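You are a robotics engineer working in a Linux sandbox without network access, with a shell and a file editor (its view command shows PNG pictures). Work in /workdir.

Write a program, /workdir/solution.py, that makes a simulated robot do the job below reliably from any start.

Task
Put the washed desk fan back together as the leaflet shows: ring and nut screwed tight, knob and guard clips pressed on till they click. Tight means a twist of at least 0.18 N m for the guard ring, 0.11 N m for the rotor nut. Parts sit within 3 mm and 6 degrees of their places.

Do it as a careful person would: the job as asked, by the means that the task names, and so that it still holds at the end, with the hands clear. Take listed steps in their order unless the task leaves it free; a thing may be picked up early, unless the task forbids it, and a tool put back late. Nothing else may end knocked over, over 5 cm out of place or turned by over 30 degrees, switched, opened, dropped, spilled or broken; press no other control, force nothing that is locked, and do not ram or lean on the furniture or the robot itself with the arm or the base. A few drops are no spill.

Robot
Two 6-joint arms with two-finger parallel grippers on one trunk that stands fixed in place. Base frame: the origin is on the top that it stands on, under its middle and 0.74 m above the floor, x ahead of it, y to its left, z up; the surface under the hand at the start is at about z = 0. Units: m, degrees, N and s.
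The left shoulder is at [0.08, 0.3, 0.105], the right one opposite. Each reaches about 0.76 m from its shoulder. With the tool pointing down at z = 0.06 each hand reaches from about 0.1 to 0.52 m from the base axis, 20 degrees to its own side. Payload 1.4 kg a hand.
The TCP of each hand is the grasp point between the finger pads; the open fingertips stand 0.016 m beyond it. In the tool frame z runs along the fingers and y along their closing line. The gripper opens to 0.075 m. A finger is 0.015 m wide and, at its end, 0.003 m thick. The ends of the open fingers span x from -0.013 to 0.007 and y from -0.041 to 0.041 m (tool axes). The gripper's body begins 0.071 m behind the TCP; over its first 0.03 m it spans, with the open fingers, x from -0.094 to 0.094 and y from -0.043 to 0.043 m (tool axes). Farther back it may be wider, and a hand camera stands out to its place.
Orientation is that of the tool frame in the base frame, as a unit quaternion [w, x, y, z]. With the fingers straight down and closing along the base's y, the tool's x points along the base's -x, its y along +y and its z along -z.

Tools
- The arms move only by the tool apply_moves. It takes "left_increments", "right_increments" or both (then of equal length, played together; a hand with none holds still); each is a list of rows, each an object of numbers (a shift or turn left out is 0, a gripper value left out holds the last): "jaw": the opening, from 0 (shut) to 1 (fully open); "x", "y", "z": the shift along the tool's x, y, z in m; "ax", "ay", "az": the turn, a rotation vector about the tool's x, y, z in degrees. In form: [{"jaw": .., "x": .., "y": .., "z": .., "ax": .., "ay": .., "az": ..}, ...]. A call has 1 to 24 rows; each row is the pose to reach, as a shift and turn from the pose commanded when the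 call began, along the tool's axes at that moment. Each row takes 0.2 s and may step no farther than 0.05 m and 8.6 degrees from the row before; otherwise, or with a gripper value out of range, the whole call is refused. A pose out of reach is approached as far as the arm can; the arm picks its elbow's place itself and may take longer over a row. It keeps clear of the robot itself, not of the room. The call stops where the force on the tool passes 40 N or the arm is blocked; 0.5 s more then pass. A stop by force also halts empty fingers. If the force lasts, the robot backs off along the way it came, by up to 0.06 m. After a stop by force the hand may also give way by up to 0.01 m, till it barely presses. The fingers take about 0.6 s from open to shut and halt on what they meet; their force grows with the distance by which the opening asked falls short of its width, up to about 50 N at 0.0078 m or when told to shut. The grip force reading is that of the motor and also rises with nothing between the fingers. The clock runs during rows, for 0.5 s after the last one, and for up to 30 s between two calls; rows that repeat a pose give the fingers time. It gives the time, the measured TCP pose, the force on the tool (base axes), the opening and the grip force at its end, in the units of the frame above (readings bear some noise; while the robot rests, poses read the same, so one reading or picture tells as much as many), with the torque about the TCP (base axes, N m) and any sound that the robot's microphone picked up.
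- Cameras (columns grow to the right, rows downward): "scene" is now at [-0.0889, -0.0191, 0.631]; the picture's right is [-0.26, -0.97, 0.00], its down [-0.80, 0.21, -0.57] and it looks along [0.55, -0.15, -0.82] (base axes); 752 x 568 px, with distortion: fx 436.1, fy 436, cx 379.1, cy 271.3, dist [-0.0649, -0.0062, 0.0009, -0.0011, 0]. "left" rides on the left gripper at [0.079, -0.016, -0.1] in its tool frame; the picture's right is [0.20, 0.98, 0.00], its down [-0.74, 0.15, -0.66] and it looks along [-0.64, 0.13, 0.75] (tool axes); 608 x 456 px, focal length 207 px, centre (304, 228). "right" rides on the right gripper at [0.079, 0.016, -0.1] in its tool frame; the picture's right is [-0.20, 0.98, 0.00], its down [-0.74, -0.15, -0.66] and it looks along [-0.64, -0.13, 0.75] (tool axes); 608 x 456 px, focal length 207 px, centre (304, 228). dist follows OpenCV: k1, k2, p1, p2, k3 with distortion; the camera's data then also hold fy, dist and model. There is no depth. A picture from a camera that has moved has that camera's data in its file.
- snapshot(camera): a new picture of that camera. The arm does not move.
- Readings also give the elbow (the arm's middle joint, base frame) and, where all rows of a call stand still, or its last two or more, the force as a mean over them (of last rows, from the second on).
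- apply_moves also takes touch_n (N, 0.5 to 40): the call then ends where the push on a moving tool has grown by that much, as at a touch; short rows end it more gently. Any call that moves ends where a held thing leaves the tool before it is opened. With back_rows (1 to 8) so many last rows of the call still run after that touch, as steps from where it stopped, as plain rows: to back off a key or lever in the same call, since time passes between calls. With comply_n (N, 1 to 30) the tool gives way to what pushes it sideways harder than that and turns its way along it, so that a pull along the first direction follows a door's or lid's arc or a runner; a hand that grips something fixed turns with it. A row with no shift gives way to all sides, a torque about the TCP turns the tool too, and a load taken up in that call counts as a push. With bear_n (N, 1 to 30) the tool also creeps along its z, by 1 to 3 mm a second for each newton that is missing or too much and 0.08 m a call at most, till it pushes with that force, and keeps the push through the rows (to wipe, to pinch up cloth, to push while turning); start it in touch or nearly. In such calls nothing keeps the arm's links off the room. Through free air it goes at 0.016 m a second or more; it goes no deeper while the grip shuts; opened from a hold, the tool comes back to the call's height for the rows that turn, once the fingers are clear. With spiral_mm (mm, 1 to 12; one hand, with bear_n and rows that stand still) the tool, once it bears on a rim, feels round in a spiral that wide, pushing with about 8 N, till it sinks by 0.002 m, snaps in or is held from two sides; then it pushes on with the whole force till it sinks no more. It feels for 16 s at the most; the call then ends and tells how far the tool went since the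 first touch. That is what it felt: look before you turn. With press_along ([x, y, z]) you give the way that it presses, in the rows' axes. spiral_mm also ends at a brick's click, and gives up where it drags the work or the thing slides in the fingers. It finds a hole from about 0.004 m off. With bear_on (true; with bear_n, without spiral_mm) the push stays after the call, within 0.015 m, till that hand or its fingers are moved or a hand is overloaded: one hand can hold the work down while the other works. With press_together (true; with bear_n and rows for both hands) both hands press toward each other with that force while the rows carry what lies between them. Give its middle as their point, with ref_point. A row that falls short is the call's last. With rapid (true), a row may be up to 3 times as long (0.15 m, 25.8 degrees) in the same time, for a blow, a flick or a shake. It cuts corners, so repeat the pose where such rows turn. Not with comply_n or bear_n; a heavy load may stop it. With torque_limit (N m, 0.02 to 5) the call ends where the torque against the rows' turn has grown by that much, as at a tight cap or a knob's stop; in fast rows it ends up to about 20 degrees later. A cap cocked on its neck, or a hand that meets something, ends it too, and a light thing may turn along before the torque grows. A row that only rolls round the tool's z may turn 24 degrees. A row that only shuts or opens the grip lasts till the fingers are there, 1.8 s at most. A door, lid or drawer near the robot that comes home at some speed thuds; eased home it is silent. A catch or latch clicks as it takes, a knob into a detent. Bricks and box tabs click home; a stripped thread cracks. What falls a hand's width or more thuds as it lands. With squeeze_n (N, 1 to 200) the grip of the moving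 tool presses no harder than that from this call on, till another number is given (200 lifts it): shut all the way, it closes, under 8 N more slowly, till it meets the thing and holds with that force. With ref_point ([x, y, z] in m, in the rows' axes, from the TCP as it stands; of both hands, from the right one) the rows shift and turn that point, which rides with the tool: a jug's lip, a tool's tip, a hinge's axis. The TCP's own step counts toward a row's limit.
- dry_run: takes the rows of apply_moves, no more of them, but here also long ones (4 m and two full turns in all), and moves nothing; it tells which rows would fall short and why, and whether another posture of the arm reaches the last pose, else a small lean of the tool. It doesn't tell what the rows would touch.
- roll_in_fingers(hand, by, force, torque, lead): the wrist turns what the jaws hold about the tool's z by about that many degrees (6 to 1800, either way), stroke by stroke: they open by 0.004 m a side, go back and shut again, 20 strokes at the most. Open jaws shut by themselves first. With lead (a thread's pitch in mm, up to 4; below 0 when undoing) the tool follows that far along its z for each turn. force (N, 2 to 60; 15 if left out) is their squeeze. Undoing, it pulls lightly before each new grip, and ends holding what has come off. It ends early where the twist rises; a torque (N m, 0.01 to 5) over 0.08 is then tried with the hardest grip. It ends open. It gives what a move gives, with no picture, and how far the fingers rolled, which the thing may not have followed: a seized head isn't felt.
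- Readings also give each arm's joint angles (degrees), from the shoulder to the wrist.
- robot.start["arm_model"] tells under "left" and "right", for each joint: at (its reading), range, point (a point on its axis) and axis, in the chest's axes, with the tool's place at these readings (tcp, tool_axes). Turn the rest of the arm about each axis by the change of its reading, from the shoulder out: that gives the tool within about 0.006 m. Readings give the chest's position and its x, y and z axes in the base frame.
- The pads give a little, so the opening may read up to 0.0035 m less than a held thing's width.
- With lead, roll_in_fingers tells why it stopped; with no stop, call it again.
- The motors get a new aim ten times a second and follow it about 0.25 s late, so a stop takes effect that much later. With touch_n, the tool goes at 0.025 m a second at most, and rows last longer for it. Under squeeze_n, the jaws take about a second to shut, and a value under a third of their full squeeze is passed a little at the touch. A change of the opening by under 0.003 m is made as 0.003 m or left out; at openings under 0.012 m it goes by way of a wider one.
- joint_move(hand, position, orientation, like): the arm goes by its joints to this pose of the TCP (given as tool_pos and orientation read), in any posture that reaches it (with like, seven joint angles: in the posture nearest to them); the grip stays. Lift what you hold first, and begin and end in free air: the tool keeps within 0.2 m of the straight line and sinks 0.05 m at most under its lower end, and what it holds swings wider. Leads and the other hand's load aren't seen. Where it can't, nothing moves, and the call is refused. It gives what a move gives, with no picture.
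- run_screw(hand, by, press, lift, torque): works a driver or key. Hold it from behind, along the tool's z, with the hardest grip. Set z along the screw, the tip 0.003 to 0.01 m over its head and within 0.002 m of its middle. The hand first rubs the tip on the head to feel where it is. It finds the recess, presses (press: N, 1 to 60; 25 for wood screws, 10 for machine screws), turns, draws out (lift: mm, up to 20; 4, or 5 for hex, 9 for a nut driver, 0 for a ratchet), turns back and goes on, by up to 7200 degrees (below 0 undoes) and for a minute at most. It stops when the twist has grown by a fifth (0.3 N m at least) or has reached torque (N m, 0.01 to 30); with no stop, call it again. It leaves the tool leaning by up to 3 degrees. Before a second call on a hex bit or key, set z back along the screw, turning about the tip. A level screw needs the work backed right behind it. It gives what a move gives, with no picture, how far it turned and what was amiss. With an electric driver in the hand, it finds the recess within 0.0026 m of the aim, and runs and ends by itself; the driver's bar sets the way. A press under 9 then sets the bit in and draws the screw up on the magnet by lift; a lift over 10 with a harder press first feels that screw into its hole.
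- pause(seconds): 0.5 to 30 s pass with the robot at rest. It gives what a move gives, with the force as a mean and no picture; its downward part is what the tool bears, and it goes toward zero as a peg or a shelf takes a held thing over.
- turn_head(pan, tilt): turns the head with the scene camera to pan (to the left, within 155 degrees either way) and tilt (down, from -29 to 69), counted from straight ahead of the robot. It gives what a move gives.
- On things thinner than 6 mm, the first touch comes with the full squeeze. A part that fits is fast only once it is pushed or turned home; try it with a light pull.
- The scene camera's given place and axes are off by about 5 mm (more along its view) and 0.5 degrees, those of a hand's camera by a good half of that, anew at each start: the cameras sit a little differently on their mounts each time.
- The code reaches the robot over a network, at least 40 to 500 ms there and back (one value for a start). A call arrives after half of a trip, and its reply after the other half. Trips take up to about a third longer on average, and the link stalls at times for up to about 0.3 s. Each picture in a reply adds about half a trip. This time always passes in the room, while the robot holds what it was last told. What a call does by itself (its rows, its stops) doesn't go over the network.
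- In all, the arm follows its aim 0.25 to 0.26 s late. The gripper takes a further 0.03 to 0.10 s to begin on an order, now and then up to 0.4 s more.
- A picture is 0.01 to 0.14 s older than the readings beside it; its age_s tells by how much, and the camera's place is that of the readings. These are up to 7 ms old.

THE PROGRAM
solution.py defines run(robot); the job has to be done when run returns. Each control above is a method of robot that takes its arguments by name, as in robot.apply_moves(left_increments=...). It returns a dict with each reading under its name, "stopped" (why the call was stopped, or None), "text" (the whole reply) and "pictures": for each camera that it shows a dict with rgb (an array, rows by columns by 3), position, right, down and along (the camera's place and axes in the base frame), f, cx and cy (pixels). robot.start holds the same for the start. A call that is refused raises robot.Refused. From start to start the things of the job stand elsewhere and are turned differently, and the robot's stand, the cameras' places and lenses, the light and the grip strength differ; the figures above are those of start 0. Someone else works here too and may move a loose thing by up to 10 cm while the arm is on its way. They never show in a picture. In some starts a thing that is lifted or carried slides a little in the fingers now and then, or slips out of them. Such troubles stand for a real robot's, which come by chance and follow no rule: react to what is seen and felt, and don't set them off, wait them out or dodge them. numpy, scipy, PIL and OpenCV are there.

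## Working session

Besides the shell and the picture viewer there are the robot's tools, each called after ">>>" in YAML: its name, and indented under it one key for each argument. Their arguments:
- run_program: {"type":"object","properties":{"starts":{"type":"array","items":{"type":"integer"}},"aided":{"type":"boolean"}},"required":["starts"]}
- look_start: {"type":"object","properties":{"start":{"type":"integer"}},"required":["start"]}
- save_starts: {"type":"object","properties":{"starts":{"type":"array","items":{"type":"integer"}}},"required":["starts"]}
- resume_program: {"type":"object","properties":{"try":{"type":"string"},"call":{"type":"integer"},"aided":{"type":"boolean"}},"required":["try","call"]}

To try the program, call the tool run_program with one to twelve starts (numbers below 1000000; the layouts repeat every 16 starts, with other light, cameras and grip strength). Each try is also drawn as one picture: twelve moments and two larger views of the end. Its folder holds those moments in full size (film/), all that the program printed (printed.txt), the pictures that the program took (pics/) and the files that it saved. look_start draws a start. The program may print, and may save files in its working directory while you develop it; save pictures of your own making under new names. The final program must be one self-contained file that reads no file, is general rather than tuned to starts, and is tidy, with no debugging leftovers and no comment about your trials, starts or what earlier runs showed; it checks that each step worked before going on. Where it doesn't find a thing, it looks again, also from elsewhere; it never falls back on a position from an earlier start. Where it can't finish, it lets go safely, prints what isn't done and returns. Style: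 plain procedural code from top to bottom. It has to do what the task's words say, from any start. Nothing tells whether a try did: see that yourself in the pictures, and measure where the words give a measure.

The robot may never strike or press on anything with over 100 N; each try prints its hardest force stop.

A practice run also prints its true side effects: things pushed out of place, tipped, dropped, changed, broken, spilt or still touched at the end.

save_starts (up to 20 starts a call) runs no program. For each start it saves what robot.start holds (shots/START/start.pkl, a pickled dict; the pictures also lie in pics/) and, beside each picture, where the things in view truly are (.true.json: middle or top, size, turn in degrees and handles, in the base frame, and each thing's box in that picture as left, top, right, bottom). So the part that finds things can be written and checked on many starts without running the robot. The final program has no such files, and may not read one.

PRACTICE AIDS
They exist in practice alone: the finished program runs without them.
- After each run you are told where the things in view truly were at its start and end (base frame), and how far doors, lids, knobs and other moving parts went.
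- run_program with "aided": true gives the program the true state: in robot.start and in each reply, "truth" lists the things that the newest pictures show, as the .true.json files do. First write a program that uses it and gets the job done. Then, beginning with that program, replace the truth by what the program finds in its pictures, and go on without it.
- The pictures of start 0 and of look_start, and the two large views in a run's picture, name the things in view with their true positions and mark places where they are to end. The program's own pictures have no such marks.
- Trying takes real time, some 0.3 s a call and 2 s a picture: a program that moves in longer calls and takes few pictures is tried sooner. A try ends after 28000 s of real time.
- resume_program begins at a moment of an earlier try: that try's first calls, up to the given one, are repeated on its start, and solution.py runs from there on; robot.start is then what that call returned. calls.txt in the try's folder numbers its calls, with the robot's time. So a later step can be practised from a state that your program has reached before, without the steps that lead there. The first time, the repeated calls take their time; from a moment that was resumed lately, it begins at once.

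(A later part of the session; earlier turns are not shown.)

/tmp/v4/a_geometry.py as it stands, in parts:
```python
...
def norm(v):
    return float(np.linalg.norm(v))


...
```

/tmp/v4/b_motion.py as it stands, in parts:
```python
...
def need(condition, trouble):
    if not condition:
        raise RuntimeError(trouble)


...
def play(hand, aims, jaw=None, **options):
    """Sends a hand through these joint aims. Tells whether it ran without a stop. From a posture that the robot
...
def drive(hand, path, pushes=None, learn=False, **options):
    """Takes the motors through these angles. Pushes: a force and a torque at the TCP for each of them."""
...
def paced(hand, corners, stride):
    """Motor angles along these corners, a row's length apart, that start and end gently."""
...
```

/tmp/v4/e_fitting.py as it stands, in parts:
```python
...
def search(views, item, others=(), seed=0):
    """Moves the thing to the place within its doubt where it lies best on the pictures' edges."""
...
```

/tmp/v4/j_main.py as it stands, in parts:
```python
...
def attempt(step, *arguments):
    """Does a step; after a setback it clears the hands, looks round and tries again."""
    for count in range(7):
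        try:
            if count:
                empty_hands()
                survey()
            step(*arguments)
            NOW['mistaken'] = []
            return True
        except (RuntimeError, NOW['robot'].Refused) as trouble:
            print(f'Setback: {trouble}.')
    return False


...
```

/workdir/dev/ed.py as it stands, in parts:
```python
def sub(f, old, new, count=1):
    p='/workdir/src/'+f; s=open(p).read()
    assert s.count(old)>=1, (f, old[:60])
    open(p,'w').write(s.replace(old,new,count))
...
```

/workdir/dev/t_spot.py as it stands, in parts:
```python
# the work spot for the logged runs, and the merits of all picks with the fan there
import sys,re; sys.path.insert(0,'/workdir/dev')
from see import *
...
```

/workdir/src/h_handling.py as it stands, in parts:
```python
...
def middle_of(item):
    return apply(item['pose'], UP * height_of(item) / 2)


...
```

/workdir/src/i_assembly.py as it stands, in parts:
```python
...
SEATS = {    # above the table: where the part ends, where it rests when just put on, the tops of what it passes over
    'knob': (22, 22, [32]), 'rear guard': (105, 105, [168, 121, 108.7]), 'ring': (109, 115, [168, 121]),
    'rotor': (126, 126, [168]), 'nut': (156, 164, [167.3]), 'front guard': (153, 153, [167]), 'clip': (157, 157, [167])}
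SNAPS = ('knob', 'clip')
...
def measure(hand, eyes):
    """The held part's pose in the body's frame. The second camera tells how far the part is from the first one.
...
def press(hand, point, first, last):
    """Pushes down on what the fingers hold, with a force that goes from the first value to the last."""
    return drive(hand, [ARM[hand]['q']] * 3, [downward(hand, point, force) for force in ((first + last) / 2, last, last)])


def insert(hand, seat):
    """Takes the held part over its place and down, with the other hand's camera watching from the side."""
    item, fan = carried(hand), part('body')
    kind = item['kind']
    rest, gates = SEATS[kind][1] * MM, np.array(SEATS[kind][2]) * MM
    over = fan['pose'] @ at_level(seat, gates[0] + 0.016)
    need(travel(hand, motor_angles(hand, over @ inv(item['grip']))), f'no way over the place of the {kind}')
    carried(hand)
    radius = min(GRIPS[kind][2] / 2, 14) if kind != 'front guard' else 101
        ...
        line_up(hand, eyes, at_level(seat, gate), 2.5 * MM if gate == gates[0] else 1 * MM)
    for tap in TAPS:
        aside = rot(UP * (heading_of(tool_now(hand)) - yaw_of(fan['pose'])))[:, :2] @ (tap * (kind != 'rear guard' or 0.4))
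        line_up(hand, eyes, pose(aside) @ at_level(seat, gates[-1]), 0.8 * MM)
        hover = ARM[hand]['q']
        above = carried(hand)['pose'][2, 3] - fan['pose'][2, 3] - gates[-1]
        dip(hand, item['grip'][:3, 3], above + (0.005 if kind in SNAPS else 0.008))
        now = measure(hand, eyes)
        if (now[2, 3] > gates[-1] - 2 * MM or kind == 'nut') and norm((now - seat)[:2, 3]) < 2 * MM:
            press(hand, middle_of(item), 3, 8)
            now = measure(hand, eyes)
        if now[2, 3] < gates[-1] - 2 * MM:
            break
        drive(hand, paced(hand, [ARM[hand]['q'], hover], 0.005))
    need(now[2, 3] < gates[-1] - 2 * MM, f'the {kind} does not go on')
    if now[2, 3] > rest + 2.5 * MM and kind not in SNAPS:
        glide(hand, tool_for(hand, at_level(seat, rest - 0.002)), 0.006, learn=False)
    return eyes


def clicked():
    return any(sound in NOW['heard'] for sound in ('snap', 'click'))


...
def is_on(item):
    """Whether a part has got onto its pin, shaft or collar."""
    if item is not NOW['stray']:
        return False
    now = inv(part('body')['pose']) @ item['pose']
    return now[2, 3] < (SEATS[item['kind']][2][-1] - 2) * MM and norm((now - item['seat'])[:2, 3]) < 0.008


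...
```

```bash
cd /workdir && sed -n 1,180p src/b_motion.py
```

```text
# ------------------------------------------------------------------ motion
# Each joint is a spring with friction. Aims are set beyond the wanted angles by what the
# friction takes, and by what is needed for a push.

STIFF = np.array([80., 80., 80., 10., 10., 10.])    # N m per radian
SCATTER = 0.16 * DEG                                # how exactly a joint can be put


def need(condition, trouble):
    if not condition:
        raise RuntimeError(trouble)


def call(name, **arguments):
    reply = getattr(NOW['robot'], name)(**arguments)
    if 'left_tool_pos' in reply:
        take_readings(reply)
    NOW['heard'] += reply['text'].partition('heard:')[2].partition('\n')[0]
    return reply


def take_readings(reply):
    NOW['reply'] = reply
    for hand in HANDS:
        arm = ARM[hand]
        w, x, y, z = reply[hand + '_orientation']
        read = pose(reply[hand + '_tool_pos'], Rotation.from_quat([x, y, z, w]).as_matrix())
        q = np.radians(reply[hand + '_joint angles'])[JOINTS]
        tool, points, axes = chain(hand, q)
        weight = np.array([1 / 1e-4] * 3 + [1 / 8e-4] * 3)
        j = levers(tool[:3, 3], points, axes) * weight[:, None]
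        q = q + np.linalg.solve(j.T @ j + np.eye(6) / 6e-4 ** 2, j.T @ (gap(tool, read) * weight))
        moved = np.abs(q - arm['q']) > 0.08 * DEG
        arm['slack'] = np.clip(arm['slack'] - (q - arm['q']) * moved, -PLAY, PLAY)
        arm['q'] = q


def tool_now(hand):
    return true_tool(hand, ARM[hand]['q'], ARM[hand]['slack'])


def rows_for(hand, aims, jaw):
    start = chain(hand, ARM[hand]['aim'])[0]
    rows = []
    for q in aims:
        t = inv(start) @ chain(hand, q)[0]
        values = np.concatenate([t[:3, 3], np.degrees(rotvec(t[:3, :3]))])
        rows.append(dict(zip(('x', 'y', 'z', 'ax', 'ay', 'az'), map(float, values))))
        if jaw is not None:
            rows[-1]['jaw'] = float(min(1., max(0., jaw)))
    return rows


def play(hand, aims, jaw=None, **options):
    """Sends a hand through these joint aims. Tells whether it ran without a stop. From a posture that the robot
    refuses, it goes some way back."""
    arm = ARM[hand]
    path = [arm['aim']]
    for q in aims:
        step = gap(chain(hand, path[-1])[0], chain(hand, q)[0])
        path += list(np.linspace(path[-1], q, 2 + int(max(norm(step[:3]) / 0.046, norm(step[3:]) / (7.9 * DEG))))[1:])
    for first in range(1, len(path), 24):
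        piece = path[first:first + 24]
        reply = call('apply_moves', **{hand + '_increments': rows_for(hand, piece, jaw)}, **options)
        if reply['stopped']:
            arm['aim'] = arm['q']
            return False
        if 'out of reach' in reply['text']:
            last = np.linalg.norm(np.array(path) - arm['q'], axis=1).argmin()
            arm['barred'] += path[last + 1:last + 2]
            arm['aim'] = arm['q']
            call('joint_move', hand=hand, position=reply[hand + '_tool_pos'], orientation=reply[hand + '_orientation'],
                 like=reply[hand + '_joint angles'])
            if last:
                play(hand, path[max(0, last - 4):last][::-1])
            return False
        arm['aim'] = piece[-1]
    return True


def drive(hand, path, pushes=None, learn=False, **options):
    """Takes the motors through these angles. Pushes: a force and a torque at the TCP for each of them."""
    arm = ARM[hand]
    aims, held, way = [], arm['q'], np.zeros(6)
    for k, q in enumerate(path):
        moving = np.abs(q - held) > 0.06 * DEG
        way, held = np.where(moving, np.sign(q - held), way), np.where(moving, q, held)
        aims.append(q + arm['sag'] + way * arm['drag'])
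        if pushes is not None:
            aims[-1] += jacobian(hand, q).T @ pushes[k] / STIFF
    done = play(hand, aims, **options)
    if done and learn:
        miss = np.clip(path[-1] - arm['q'], -0.6 * DEG, 0.6 * DEG) * np.abs(way)
        arm['sag'] = arm['sag'] + 0.45 * miss
        arm['drag'] = np.clip(arm['drag'] + 0.15 * miss * way, 0.1 * DEG, 1.2 * DEG)
    return done


def paced(hand, corners, stride):
    """Motor angles along these corners, a row's length apart, that start and end gently."""
    fine = np.vstack([np.linspace(a, b, 5)[1:] for a, b in zip(corners, corners[1:])])
    fine = np.vstack([corners[0], fine])
    tools = [chain(hand, q)[0] for q in fine]
    steps = [gap(a, b) for a, b in zip(tools, tools[1:])]
    way = np.cumsum([0] + [max(norm(s[:3]) / stride, norm(s[3:]) / min(6.5 * DEG, 5 * stride), 1e-6) for s in steps])
    last = min(1., way[-1])
    main = np.linspace(0, way[-1] - 0.6 * last, math.ceil(way[-1] - 0.6 * last) + 1)
    stops = np.concatenate([[0.35 * main[1]], main[1:], way[-1] - last * np.array([0.3, 0.12, 0.035, 0])])
    return list(np.array([np.interp(stops, way, angles) for angles in fine.T]).T)


def line(hand, target):
    """Motor angles along the straight line to this pose, or None."""
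    corners = [ARM[hand]['q']]
    start = true_tool(hand, corners[0])
    step = gap(start, target)
    count = math.ceil(max(norm(step[:3]) / 0.015, norm(step[3:]) / (10 * DEG), 1))
    for k in range(1, count + 1):
        corners.append(motor_angles(hand, nudged(start, step * k / count), corners[-1]))
        if margin(hand, corners[-1]) < min(0.7 * DEG, margin(hand, corners[0])):
            return None
    return corners


def glide(hand, target, stride=0.012, learn=True):
    corners = line(hand, target)
    return corners is not None and drive(hand, paced(hand, corners, stride), learn=learn)


def dip_way(hand, point):
    """How this point of the tool moves for each metre that the shoulder alone lowers it, and the angles for that."""
    tool, points, axes = chain(hand, link_angles(hand, ARM[hand]['q']))
    lever = footing(hand)[:3, :3] @ levers(apply(tool, point), points, axes)[:3, 1]
    return lever / -lever[2], np.eye(6)[1] / -lever[2]


def dip(hand, point, depth):
    """Lowers or lifts the hand by the shoulder alone: the other joints stick, so the path is exact."""
    q, step = ARM[hand]['q'], depth * dip_way(hand, point)[1]
    return drive(hand, [q + step * f for f in np.linspace(0, 1, 3 + int(abs(depth) / 0.002))[1:]] + [q + step])


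def settle(hand, target, point, across=0.5 * MM, up=1.2 * MM, turn=1. * DEG, hover=0., tries=7):
    """Brings this point of the tool to its place in the target pose, moving only the joints that help.

    With hover it ends that much higher, from where a dip leads to the place."""
    weight = np.diag(1 / np.array([across, across, up, turn, turn, turn]))
    if hover:
        way, angles = dip_way(hand, point)
        weight[:2, 2] = way[:2] / across
        target = nudged(target, -hover * jacobian(hand, ARM[hand]['q']) @ angles)
    for attempt in range(tries + 1):
        q = ARM[hand]['q']
        error = weight @ gap(tool_now(hand) @ pose(point), target @ pose(point))
        if max(norm(error[:2]), abs(error[2]), norm(error[3:])) < 1 or attempt == tries:
            return norm(error[:2]) < 2
        tool, points, axes = chain(hand, link_angles(hand, q))
        j = weight @ levers(apply(tool, point), points, axes)
        choices = []
        for subset in range(1, 64):
            used = j * [(subset >> i) & 1 for i in range(6)]
            step = np.linalg.solve(used.T @ used + np.eye(6) / (20 * DEG) ** 2, used.T @ error)
            choices.append((norm(error - used @ step) ** 2 + norm(used * SCATTER) ** 2, subset, step))
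        step = min(choices)[2]
        step = np.where(np.abs(step) > 1e-9, np.sign(step) * np.maximum(np.abs(step), 0.07 * DEG), 0)
        wanted = np.clip(q + step, *(ARM[hand]['range'] + [0.5 * DEG, -0.5 * DEG]).T)
        if not drive(hand, [q + (wanted - q) * f for f in (0.5, 0.85, 1)], learn=True):
            return False


def set_jaw(hand, opening):
    """Opens or shuts the fingers; returns the gap between them."""
    play(hand, [ARM[hand]['aim']] * 2, opening / FULL_GAP)
    return finger_gap(hand)


def finger_gap(hand):
    return NOW['reply'][hand + '_finger_gap']
```

```bash
cd /workdir && python - <<'EOF'
import re,glob
for f in sorted(glob.glob('runs/04[2578]*/log.txt')):
    out=[];kind='';zs=[]
    for l in open(f):
        m=re.search(r'===== mount (\w+)',l)
        if m: kind=m[1]
        m=re.search(r'press (\d+) (\d+) (\w+) .* z ([\d.]+)',l)
        if m and kind in('knob','clip'):
            a,b,z=int(m[1]),int(m[2]),float(m[4])
            if b==8: continue
            if b==0:
                d=[zs[i]-zs[i+1] for i in range(len(zs)-2)]
                s=[6+3*(i+1) for i,x in enumerate(d) if x>1.6 and i>0]
                out.append('%s%s%s'%(kind[0],a if a else 'X','(s%d)'%s[0] if s else '')); zs=[]
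            else: zs.append(z)
    print(f[5:17],*out)
EOF
```

```text
042_start150 k21 c21(s15) c15 c18 c15
042_start151 k21(s18)
042_start152 k21
042_start153 k18
042_start154 k18 c15 cX(s21) c24(s21)
042_start155 k15 c18(s15) c18 c18 c18
045_start156 k18
045_start157 k18 c24 c24 cX(s12) c15
045_start158 k21 c18 c24(s21) c27(s24) c18
045_start159 k21 c18 c21(s12) cX(s24)
045_start167 k21 c21 c30(s24) c21 c15
045_start170 k24 c18 c3 c18 c18
047_start160 k3
047_start161 k21 c18 c18(s12) c3 c15
047_start162 k18 c21(s18) c18 c12 c15
047_start172 k18 c21(s18) c18 c18 c15
047_start173 k21 c15 c15 c18 c18
047_start175 k18 c18 c18 c18 c21
048_start163 k21 c18(s12) c21(s15) c15 c18
048_start164 k24(s21) c21 cX c15 c18 c15
048_start165 k21 c3 c21 c12 c12
048_start166 k21 c18(s15) c18 c3 c21
048_start168 k21 c18(s15) c21 cX c24(s21) c15
048_start169 k18 c15 c21(s12) c15 c21
048_start171 k21 c18 c21(s12) c18 cX(s24) cX(s24) cX(s21) cX(s24) c18
048_start176 k3 c21 c15 c21
```

```bash
cd /workdir && for f in 048_start176 048_start165 048_start166 047_start161; do grep -B5 "press 3 0" runs/$f/log.txt | sed 's/dgrip \[[^]]*\]//' | cut -c1-130; done; grep -ho "heard: [a-z ,]*" runs/04[2578]*/log.txt | sort | uniq -c
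```

```text
[134 287]   dip 11.4 True [-1.0, 0.3, 0.2]
[136 287]   load knob f0.86  rel (112.3 1.2 30.3 | 0.5 -0.4 -70.0) w0.69 fan f0.84 l0.92 ERR -0.3 -0.7 0.3 tilt 0 d44
[137 287]   >> apply_moves None heard: snap
[137 290]   press 3 8 True [1.3, -2.0, 5.2] z 41.2
[139 290]   load knob f0.90  rel (112.2 0.2 21.5 | 0.5 -0.4 -70.1) w0.78 fan f0.84 l0.94 ERR 0.1 -0.4 -0.5 tilt 0 d49
[140 293]   press 3 0 True [2.3, -3.2, 1.4] z 41.9
[559 1189]   dip 7.6 True [-0.2, 0.5, 1.7]
[561 1189]   load clip f0.74  rel (71.8 73.4 165.4 | 2.6 -1.0 -108.9) w1.00 fan f0.65 l0.67 ERR -0.7 1.1 -0.1 tilt 1 d317
[562 1189]   >> apply_moves None heard: snap
[562 1192]   press 3 8 True [0.2, 1.7, 5.9] z 175.8
[564 1192]   load clip f0.73  rel (70.6 73.3 157.1 | 3.1 -1.4 -109.0) w0.68 fan f0.64 l0.65 ERR -1.0 1.8 -0.4 tilt 1 d327
[565 1196]   press 3 0 True [0.6, 0.2, 0.1] z 176.5
[685 1324]   dip 10.5 True [-0.4, -0.9, 2.0]
[687 1324]   load clip f0.70  rel (71.0 70.3 165.5 | -1.1 1.0 109.0) w0.53 fan f0.64 l0.68 ERR -0.6 -0.2 0.0 tilt 2 d451
[688 1324]   >> apply_moves None heard: snap
[688 1327]   press 3 8 True [-0.2, 1.5, 2.7] z 180.5
[690 1327]   load clip f0.73  rel (71.7 72.7 156.5 | 1.6 -1.1 109.2) w0.57 fan f0.64 l0.70 ERR -0.2 0.9 -1.0 tilt 3 d461
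[691 1330]   press 3 0 True [0.7, 1.1, 0.3] z 181.1
[791 1387]   dip 7.7 True [-3.1, -3.8, -2.1]
[793 1387]   load clip f0.83  rel (-70.3 -71.8 165.1 | 8.3 -6.8 -58.8) w0.80 fan f0.67 l0.71 ERR 2.4 -2.1 0.5 tilt 2 d735
[794 1387]   >> apply_moves None heard: snap
[794 1390]   press 3 8 True [1.6, 1.9, 4.8] z 179.4
[796 1390]   load clip f0.76  rel (-70.2 -72.6 156.3 | -4.1 2.7 -59.7) w0.83 fan f0.71 l0.73 ERR 2.8 -1.3 -1.2 tilt 3 d745
[797 1393]   press 3 0 True [-4.1, -4.6, -4.7] z 180.4
    104 heard: snap
```

```bash
cd /workdir && cat > /tmp/e1.py <<'EOF'
import sys; sys.path.insert(0,'/workdir/dev')
from ed import sub, between
sub('i_assembly.py', """        if (now[2, 3] > gates[-1] - 2 * MM or kind == 'nut') and norm((now - seat)[:2, 3]) < 2 * MM:
            press(hand, middle_of(item), 3, 8)
            now = measure(hand, eyes)
        if now[2, 3] < gates[-1] - 2 * MM:
            break
        drive(hand, paced(hand, [ARM[hand]['q'], hover], 0.005))
    need(now[2, 3] < gates[-1] - 2 * MM, f'the {kind} does not go on')
""", """        promising = now[2, 3] < gates[-1] - 2 * MM or norm((now - seat)[:2, 3]) < 2 * MM
        if promising and (now[2, 3] > level_on(kind) or kind == 'nut'):
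            press(hand, middle_of(item), 3, 8)
            now = measure(hand, eyes)
        if now[2, 3] < level_on(kind) or clicked():
            break
        drive(hand, paced(hand, [ARM[hand]['q'], hover], 0.005))
    else:
        need(False, f'the {kind} does not go on')
""")
sub('i_assembly.py', """def insert(hand, seat):""", """def level_on(kind):
    \"\"\"The height under which a part has got onto its pin, shaft or collar.\"\"\"
    return (SEATS[kind][2][-1] - (4.5 if kind in SNAPS else 2)) * MM


def insert(hand, seat):""")
sub('i_assembly.py', """now[2, 3] < (SEATS[item['kind']][2][-1] - 2) * MM and""", """now[2, 3] < level_on(item['kind']) and""")
sub('b_motion.py', """    done = play(hand, aims, **options)
""", """    done = play(hand, np.clip(aims, *(arm['range'] + [0.3 * DEG, -0.3 * DEG]).T), **options)
""")
sub('b_motion.py', """        wanted = np.clip(q + step, *(ARM[hand]['range'] + [0.5 * DEG, -0.5 * DEG]).T)
        if not drive(hand, [q + (wanted - q) * f for f in (0.5, 0.85, 1)], learn=True):
""", """        if not drive(hand, [q + step * f for f in (0.5, 0.85, 1)], learn=True):
""")
sub('j_main.py', "for count in range(7):", "for count in range(9):")
EOF
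python /tmp/e1.py; python dev/lint.py | grep -v "unused local"; grep -h -B1 "press 3 6" runs/04[578]*/log.txt | grep "load" | sed 's/.*load \([a-z]*\).*rel ([^ ]* [^ ]* \([^ ]*\) .*/\1 \2/' | sort | awk '{a[$1]=a[$1]" "$2} END {for (k in a) print k, a[k]}'
```

```text
unused {'blade'}
twice set()
2287 lines; longest 140
clip  156.0 157.1 157.2 157.7 158.2 158.4 158.5 158.5 158.5 158.5 158.6 158.6 158.7 158.7 158.8 158.8 159.0 159.5 159.9 160.1 160.2 160.5 160.8 160.8 160.8 160.9 161.6 161.7 162.0 162.0 162.2 162.4 162.7 162.9 162.9 163.0 163.5 163.6 163.7 163.7 163.8 164.0 164.0 164.0 164.1 164.2 164.2 164.2 164.2 164.2 164.3 164.3 164.3 164.3 164.3 164.4 164.4 164.4 164.4 164.5 164.6 164.6 164.7 164.9 164.9 164.9 164.9
knob  21.9 22.4 22.5 23.1 24.3 26.5 26.8 26.9 27.2 27.3 27.3 27.7 28.2 28.6 29.2 29.2 29.2 29.5
```

```bash
cd /workdir && cat > /tmp/e1.py <<'EOF'
import sys; sys.path.insert(0,'/workdir/dev')
from ed import sub, between
sub('i_assembly.py', """            press(hand, middle_of(item), 3, 8)
""", """            for force in (3, 8) if kind in SNAPS else (3,):
                press(hand, middle_of(item), force, force + 5)
""")
EOF
python /tmp/e1.py; cp -r src src_049
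```

```text
(no output)
```

>>> run_program:
  starts: [192,183,186,174,180,187]
  aided: true

```text
start 192: the program ran to its end; ended at 1444 s after 760 calls; force stops 0; side effects: none; picture: runs/049_start192/film.png
truly, at the start (base frame, m): desk fan body middle [0.319, -0.182, 0.084], turned 177.0 degrees; rear guard middle [0.379, 0.214, 0.036], turned -5.0 degrees; fan rotor middle [0.254, -0.429, 0.02], turned -55.0 degrees; front guard middle [0.397, -0.582, 0.029], turned -90.0 degrees; speed knob middle [0.16, 0.234, 0.008], turned -177.0 degrees; guard ring middle [0.454, -0.006, 0.011], turned 166.0 degrees; rotor nut middle [0.217, 0.205, 0.015], turned 7.0 degrees; guard clip middle [0.19, -0.029, 0.013], turned -86.0 degrees; guard clip middle [0.263, -0.015, 0.013], turned 134.0 degrees; guard clip middle [0.434, -0.431, 0.013], turned 179.0 degrees; guard clip middle [0.284, -0.596, 0.013], turned 58.0 degrees; daisy t-shirt middle [0.282, 0.437, 0.044], its own corners (two of the hem, then the upper outer ends) [[0.29, 0.343, 0.003], [0.264, 0.447, 0.002], [0.411, 0.356, 0.012], [0.223, 0.368, 0.001]], the middle of its top edge [0.314, 0.547, 0.005], 12% lying open; right fan tray middle [0.335, -0.515, 0.006], turned -90.0 degrees; left fan tray middle [0.335, 0.125, 0.006], turned -90.0 degrees
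truly, at the end (base frame, m): desk fan body middle [0.301, -0.163, 0.084], turned 137.0 degrees; rear guard middle [0.278, -0.188, 0.136], turned -43.0 degrees; fan rotor middle [0.278, -0.188, 0.141], turned 45.0 degrees; front guard middle [0.278, -0.187, 0.177], turned -43.0 degrees; speed knob middle [0.354, -0.106, 0.03], turned 116.0 degrees; guard ring middle [0.278, -0.188, 0.115], turned 146.0 degrees; rotor nut middle [0.278, -0.188, 0.166], turned -99.0 degrees; guard clip middle [0.275, -0.087, 0.165], turned 14.0 degrees; guard clip middle [0.177, -0.191, 0.165], turned 129.0 degrees; guard clip middle [0.379, -0.184, 0.165], turned -153.0 degrees; guard clip middle [0.282, -0.289, 0.165], turned -117.0 degrees; daisy t-shirt middle [0.282, 0.437, 0.044], its own corners (two of the hem, then the upper outer ends) [[0.29, 0.343, 0.003], [0.264, 0.447, 0.002], [0.411, 0.356, 0.012], [0.223, 0.368, 0.001]], the middle of its top edge [0.314, 0.547, 0.005], 12% lying open; right fan tray middle [0.335, -0.515, 0.006], turned -90.0 degrees; left fan tray middle [0.335, 0.125, 0.006], turned -90.0 degrees
The fan is put together.

start 183: the program ran to its end; ended at 1491 s after 782 calls; force stops 0; side effects: none; picture: runs/049_start183/film.png
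truly, at the start (base frame, m): desk fan body middle [0.41, 0.186, 0.084], turned -88.0 degrees; rear guard middle [0.449, 0.523, 0.036], turned -6.0 degrees; fan rotor middle [0.304, -0.079, 0.02], turned -55.0 degrees; front guard middle [0.447, -0.232, 0.029], turned -90.0 degrees; speed knob middle [0.253, 0.551, 0.013], turned 30.0 degrees; guard ring middle [0.475, 0.365, 0.011], turned -90.0 degrees; rotor nut middle [0.41, 0.386, 0.015], turned 18.0 degrees; guard clip middle [0.321, 0.453, 0.013], turned -171.0 degrees; guard clip middle [0.388, 0.297, 0.008], turned 40.0 degrees; guard clip middle [0.243, -0.316, 0.013], turned 16.0 degrees; guard clip middle [0.482, -0.12, 0.013], turned 16.0 degrees; right fan tray middle [0.385, -0.165, 0.006], turned -90.0 degrees; left fan tray middle [0.385, 0.475, 0.006], turned -90.0 degrees; desk fan leaflet middle [0.647, 0.155, 0.133], turned -90.0 degrees
truly, at the end (base frame, m): desk fan body middle [0.241, 0.135, 0.084], turned -92.0 degrees; rear guard middle [0.275, 0.134, 0.136], turned -92.0 degrees; fan rotor middle [0.275, 0.133, 0.141], turned -5.0 degrees; front guard middle [0.275, 0.134, 0.177], turned -2.0 degrees; speed knob middle [0.163, 0.138, 0.03], turned -60.0 degrees; guard ring middle [0.275, 0.134, 0.115], turned -145.0 degrees; rotor nut middle [0.275, 0.134, 0.166], turned -35.0 degrees; guard clip middle [0.207, 0.208, 0.165], turned 101.0 degrees; guard clip middle [0.344, 0.06, 0.165], turned 97.0 degrees; guard clip middle [0.201, 0.065, 0.165], turned -87.0 degrees; guard clip middle [0.349, 0.202, 0.165], turned 173.0 degrees; left fan tray middle [0.385, 0.475, 0.006], turned -90.0 degrees; right fan tray middle [0.385, -0.165, 0.006], turned -90.0 degrees; daisy t-shirt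 middle [0.332, 0.787, 0.044], its own corners (two of the hem, then the upper outer ends) [[0.34, 0.693, 0.003], [0.314, 0.797, 0.002], [0.461, 0.706, 0.012], [0.273, 0.718, 0.001]], the middle of its top edge [0.364, 0.897, 0.005], 12% lying open
The fan is put together.

start 186: the program ran to its end; ended at 1977 s after 1013 calls; force stops 0; side effects: none; picture: runs/049_start186/film.png
truly, at the start (base frame, m): desk fan body middle [0.423, -0.152, 0.084], turned -82.0 degrees; rear guard middle [0.441, 0.268, 0.036], turned -99.0 degrees; fan rotor middle [0.304, -0.379, 0.02], turned -55.0 degrees; front guard middle [0.447, -0.532, 0.029], turned -90.0 degrees; speed knob middle [0.217, -0.002, 0.008], turned 21.0 degrees; guard ring middle [0.498, -0.014, 0.006], turned 117.0 degrees; rotor nut middle [0.261, 0.268, 0.015], turned -10.0 degrees; guard clip middle [0.213, 0.151, 0.008], turned -59.0 degrees; guard clip middle [0.287, 0.133, 0.013], turned -9.0 degrees; guard clip middle [0.239, -0.654, 0.007], turned -174.0 degrees; guard clip middle [0.276, -0.658, 0.007], turned -1.0 degrees; left fan tray middle [0.385, 0.175, 0.006], turned -90.0 degrees; right fan tray middle [0.385, -0.465, 0.006], turned -90.0 degrees; daisy t-shirt middle [0.332, 0.487, 0.044], its own corners (two of the hem, then the upper outer ends) [[0.34, 0.393, 0.003], [0.314, 0.497, 0.002], [0.461, 0.406, 0.012], [0.273, 0.418, 0.001]], the middle of its top edge [0.364, 0.597, 0.005], 12% lying open; desk fan leaflet middle [0.647, -0.145, 0.133], turned -90.0 degrees
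truly, at the end (base frame, m): desk fan body middle [0.311, -0.125, 0.084], turned -81.0 degrees; rear guard middle [0.345, -0.12, 0.136], turned -81.0 degrees; fan rotor middle [0.345, -0.119, 0.141], turned 8.0 degrees; front guard middle [0.346, -0.12, 0.177], turned 9.0 degrees; speed knob middle [0.234, -0.138, 0.03], turned -2.0 degrees; guard ring middle [0.345, -0.12, 0.115], turned 58.0 degrees; rotor nut middle [0.345, -0.12, 0.166], turned -16.0 degrees; guard clip middle [0.264, -0.061, 0.165], turned -104.0 degrees; guard clip middle [0.286, -0.202, 0.165], turned -22.0 degrees; guard clip middle [0.404, -0.038, 0.165], turned 61.0 degrees; guard clip middle [0.427, -0.179, 0.165], turned 165.0 degrees; daisy t-shirt middle [0.332, 0.487, 0.044], its own corners (two of the hem, then the upper outer ends) [[0.34, 0.393, 0.003], [0.314, 0.497, 0.002], [0.461, 0.406, 0.012], [0.273, 0.418, 0.001]], the middle of its top edge [0.364, 0.597, 0.005], 12% lying open; right fan tray middle [0.385, -0.465, 0.006], turned -90.0 degrees; left fan tray middle [0.385, 0.175, 0.006], turned -90.0 degrees
Setback: cannot make out the clip in the fingers.
Setback: missed the clip.
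The fan is put together.

start 174: the program ran to its end; ended at 1592 s after 863 calls; force stops 0; side effects: none; picture: runs/049_start174/film.png
truly, at the start (base frame, m): desk fan body middle [0.415, 0.162, 0.084], turned -93.0 degrees; rear guard middle [0.492, 0.547, 0.036], turned -37.0 degrees; fan rotor middle [0.304, -0.079, 0.02], turned -55.0 degrees; front guard middle [0.447, -0.232, 0.029], turned -90.0 degrees; guard ring middle [0.451, 0.372, 0.011], turned 85.0 degrees; rotor nut middle [0.321, 0.36, 0.015], turned -23.0 degrees; guard clip middle [0.263, 0.297, 0.008], turned 14.0 degrees; guard clip middle [0.296, 0.401, 0.013], turned 89.0 degrees; guard clip middle [0.211, -0.334, 0.008], turned -108.0 degrees; guard clip middle [0.254, -0.215, 0.013], turned -64.0 degrees; right fan tray middle [0.385, -0.165, 0.006], turned -90.0 degrees; left fan tray middle [0.385, 0.475, 0.006], turned -90.0 degrees; desk fan leaflet middle [0.647, 0.155, 0.133], turned -90.0 degrees
truly, at the end (base frame, m): desk fan body middle [0.231, 0.136, 0.084], turned -94.0 degrees; rear guard middle [0.264, 0.134, 0.136], turned -95.0 degrees; fan rotor middle [0.265, 0.134, 0.141], turned -7.0 degrees; front guard middle [0.264, 0.134, 0.177], turned -4.0 degrees; speed knob middle [0.153, 0.142, 0.03], turned 117.0 degrees; guard ring middle [0.265, 0.134, 0.115], turned 22.0 degrees; rotor nut middle [0.265, 0.134, 0.166], turned -82.0 degrees; guard clip middle [0.199, 0.211, 0.165], turned 41.0 degrees; guard clip middle [0.341, 0.199, 0.165], turned 90.0 degrees; guard clip middle [0.188, 0.068, 0.165], turned -132.0 degrees; guard clip middle [0.33, 0.057, 0.165], turned 71.0 degrees; left fan tray middle [0.385, 0.475, 0.006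], turned -90.0 degrees; right fan tray middle [0.385, -0.165, 0.006], turned -90.0 degrees; daisy t-shirt middle [0.332, 0.787, 0.044], its own corners (two of the hem, then the upper outer ends) [[0.34, 0.693, 0.003], [0.314, 0.797, 0.002], [0.461, 0.706, 0.012], [0.273, 0.718, 0.001]], the middle of its top edge [0.364, 0.897, 0.005], 12% lying open
Setback: the rear guard has been moved.
Setback: the clip does not click.
The fan is put together.

start 180: the program ran to its end; ended at 1655 s after 844 calls; force stops 0; side effects: none; picture: runs/049_start180/film.png
truly, at the start (base frame, m): desk fan body middle [0.391, 0.175, 0.084], turned 87.0 degrees; rear guard middle [0.42, 0.571, 0.036], turned 18.0 degrees; fan rotor middle [0.304, -0.079, 0.02], turned -55.0 degrees; front guard middle [0.447, -0.232, 0.029], turned -90.0 degrees; speed knob middle [0.27, 0.328, 0.013], turned 0.0 degrees; guard ring middle [0.451, 0.375, 0.011], turned -16.0 degrees; rotor nut middle [0.344, 0.414, 0.015], turned -117.0 degrees; guard clip middle [0.245, 0.544, 0.013], turned -123.0 degrees; guard clip middle [0.304, 0.321, 0.013], turned 86.0 degrees; guard clip middle [0.211, -0.231, 0.008], turned -179.0 degrees; guard clip middle [0.517, -0.113, 0.013], turned 96.0 degrees; right fan tray middle [0.385, -0.165, 0.006], turned -90.0 degrees; left fan tray middle [0.385, 0.475, 0.006], turned -90.0 degrees; desk fan leaflet middle [0.647, 0.155, 0.133], turned -90.0 degrees
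truly, at the end (base frame, m): desk fan body middle [0.293, 0.136, 0.084], turned 85.0 degrees; rear guard middle [0.26, 0.139, 0.136], turned -5.0 degrees; fan rotor middle [0.259, 0.139, 0.141], turned -8.0 degrees; front guard middle [0.259, 0.139, 0.177], turned -5.0 degrees; speed knob middle [0.371, 0.129, 0.03], turned -17.0 degrees; guard ring middle [0.259, 0.139, 0.115], turned -81.0 degrees; rotor nut middle [0.259, 0.139, 0.166], turned -178.0 degrees; guard clip middle [0.325, 0.062, 0.165], turned 153.0 degrees; guard clip middle [0.195, 0.216, 0.165], turned 108.0 degrees; guard clip middle [0.182, 0.074, 0.165], turned -103.0 degrees; guard clip middle [0.337, 0.204, 0.165], turned -109.0 degrees; left fan tray middle [0.385, 0.475, 0.006], turned -90.0 degrees; right fan tray middle [0.385, -0.165, 0.006], turned -90.0 degrees; daisy t-shirt middle [0.332, 0.787, 0.044], its own corners (two of the hem, then the upper outer ends) [[0.34, 0.693, 0.003], [0.314, 0.797, 0.002], [0.461, 0.706, 0.012], [0.273, 0.718, 0.001]], the middle of its top edge [0.364, 0.897, 0.005], 12% lying open
Setback: the nut has been moved.
Setback: the clip does not click.
The fan is put together.

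start 187: the program ran to its end; ended at 2294 s after 1235 calls; force stops 0; side effects: none; picture: runs/049_start187/film.png
truly, at the start (base frame, m): desk fan body middle [0.394, -0.112, 0.084], turned 72.0 degrees; rear guard middle [0.383, 0.27, 0.036], turned -85.0 degrees; fan rotor middle [0.304, -0.379, 0.02], turned -55.0 degrees; front guard middle [0.447, -0.532, 0.029], turned -90.0 degrees; speed knob middle [0.509, 0.153, 0.013], turned -125.0 degrees; guard ring middle [0.483, 0.068, 0.011], turned -39.0 degrees; rotor nut middle [0.442, 0.137, 0.015], turned 177.0 degrees; guard clip middle [0.237, 0.274, 0.013], turned 167.0 degrees; guard clip middle [0.384, 0.156, 0.013], turned -125.0 degrees; guard clip middle [0.214, -0.502, 0.008], turned -4.0 degrees; guard clip middle [0.318, -0.553, 0.013], turned 32.0 degrees; left fan tray middle [0.374, 0.185, 0.006], turned -86.0 degrees; right fan tray middle [0.385, -0.465, 0.006], turned -90.0 degrees; daisy t-shirt middle [0.332, 0.487, 0.044], its own corners (two of the hem, then the upper outer ends) [[0.34, 0.393, 0.003], [0.314, 0.497, 0.002], [0.461, 0.406, 0.012], [0.273, 0.418, 0.001]], the middle of its top edge [0.364, 0.597, 0.005], 12% lying open; desk fan leaflet middle [0.647, -0.145, 0.133], turned -90.0 degrees
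truly, at the end (base frame, m): desk fan body middle [0.287, -0.079, 0.084], turned 81.0 degrees; rear guard middle [0.254, -0.073, 0.136], turned -100.0 degrees; fan rotor middle [0.253, -0.074, 0.141], turned -13.0 degrees; front guard middle [0.254, -0.073, 0.177], turned -10.0 degrees; speed knob middle [0.364, -0.091, 0.03], turned -160.0 degrees; guard ring middle [0.253, -0.074, 0.115], turned -90.0 degrees; rotor nut middle [0.253, -0.074, 0.166], turned 136.0 degrees; guard clip middle [0.195, 0.009, 0.165], turned 175.0 degrees; guard clip middle [0.384, 0.156, 0.013], turned -125.0 degrees; guard clip middle [0.171, -0.132, 0.165], turned 32.0 degrees; guard clip middle [0.318, -0.553, 0.013], turned 32.0 degrees; right fan tray middle [0.385, -0.465, 0.006], turned -90.0 degrees; left fan tray middle [0.374, 0.185, 0.006], turned -86.0 degrees
Setback: the rear guard is not where it was seen.
Setback: the clip does not click.
Setback: the clip does not click.
Setback: the clip does not click.
Setback: the clip does not click.
Setback: the clip does not click.
Setback: the clip does not click.
Setback: the clip does not click.
Setback: the clip does not click.
Setback: the clip does not click.
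Not done: mount clip, mount clip, mount clip
```

```bash
cd /workdir && ls src dev && wc -l src/*.py && cat dev/lg.sh && ls runs | tail -20
```

```text
dev:
__pycache__
ba.py
base.py
brief.py
devlib.py
dims.py
ed.py
errfit.py
errfit_g.py
geo.py
hooks.py
kin.py
lag.py
lg.sh
lint.py
mkv.py
mont.py
old
see.py
sfm.py
stub.py
sv.py
t1.py
t2.py
t3.py
t_bias.py
t_cal.py
t_col.py
t_colr.py
t_exam.py
t_fan.py
t_geo.py
t_lay.py
t_load.py
t_lug.py
t_meas.py
t_pins.py
t_plan.py
t_rim.py
t_rims.py
t_route.py
t_self.py
t_shape.py
t_spot.py
t_sv.py
t_tip.py
t_tw.py
variants.sh

src:
a_geometry.py
b_motion.py
c_cameras.py
d_shapes.py
e_fitting.py
f_planning.py
g_survey.py
h_handling.py
i_assembly.py
j_main.py
   240 src/a_geometry.py
   179 src/b_motion.py
   188 src/c_cameras.py
   151 src/d_shapes.py
   220 src/e_fitting.py
   185 src/f_planning.py
   233 src/g_survey.py
   430 src/h_handling.py
   355 src/i_assembly.py
   106 src/j_main.py
  2287 total
#!/bin/bash
# lg.sh RUN_START from to [width] : log lines between two calls
f=/workdir/runs/${1/_/_start}/log.txt
awk -F'[][ ]' -v a=$2 -v b=$3 '$2>=a && $2<=b' $f | grep -v " CK " | cut -c1-${4:-170}
047_start160
047_start161
047_start162
047_start172
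047_start173
047_start175
048_start163
048_start164
048_start165
048_start166
048_start168
048_start169
048_start171
048_start176
049_start174
049_start180
049_start183
049_start186
049_start187
049_start192
```

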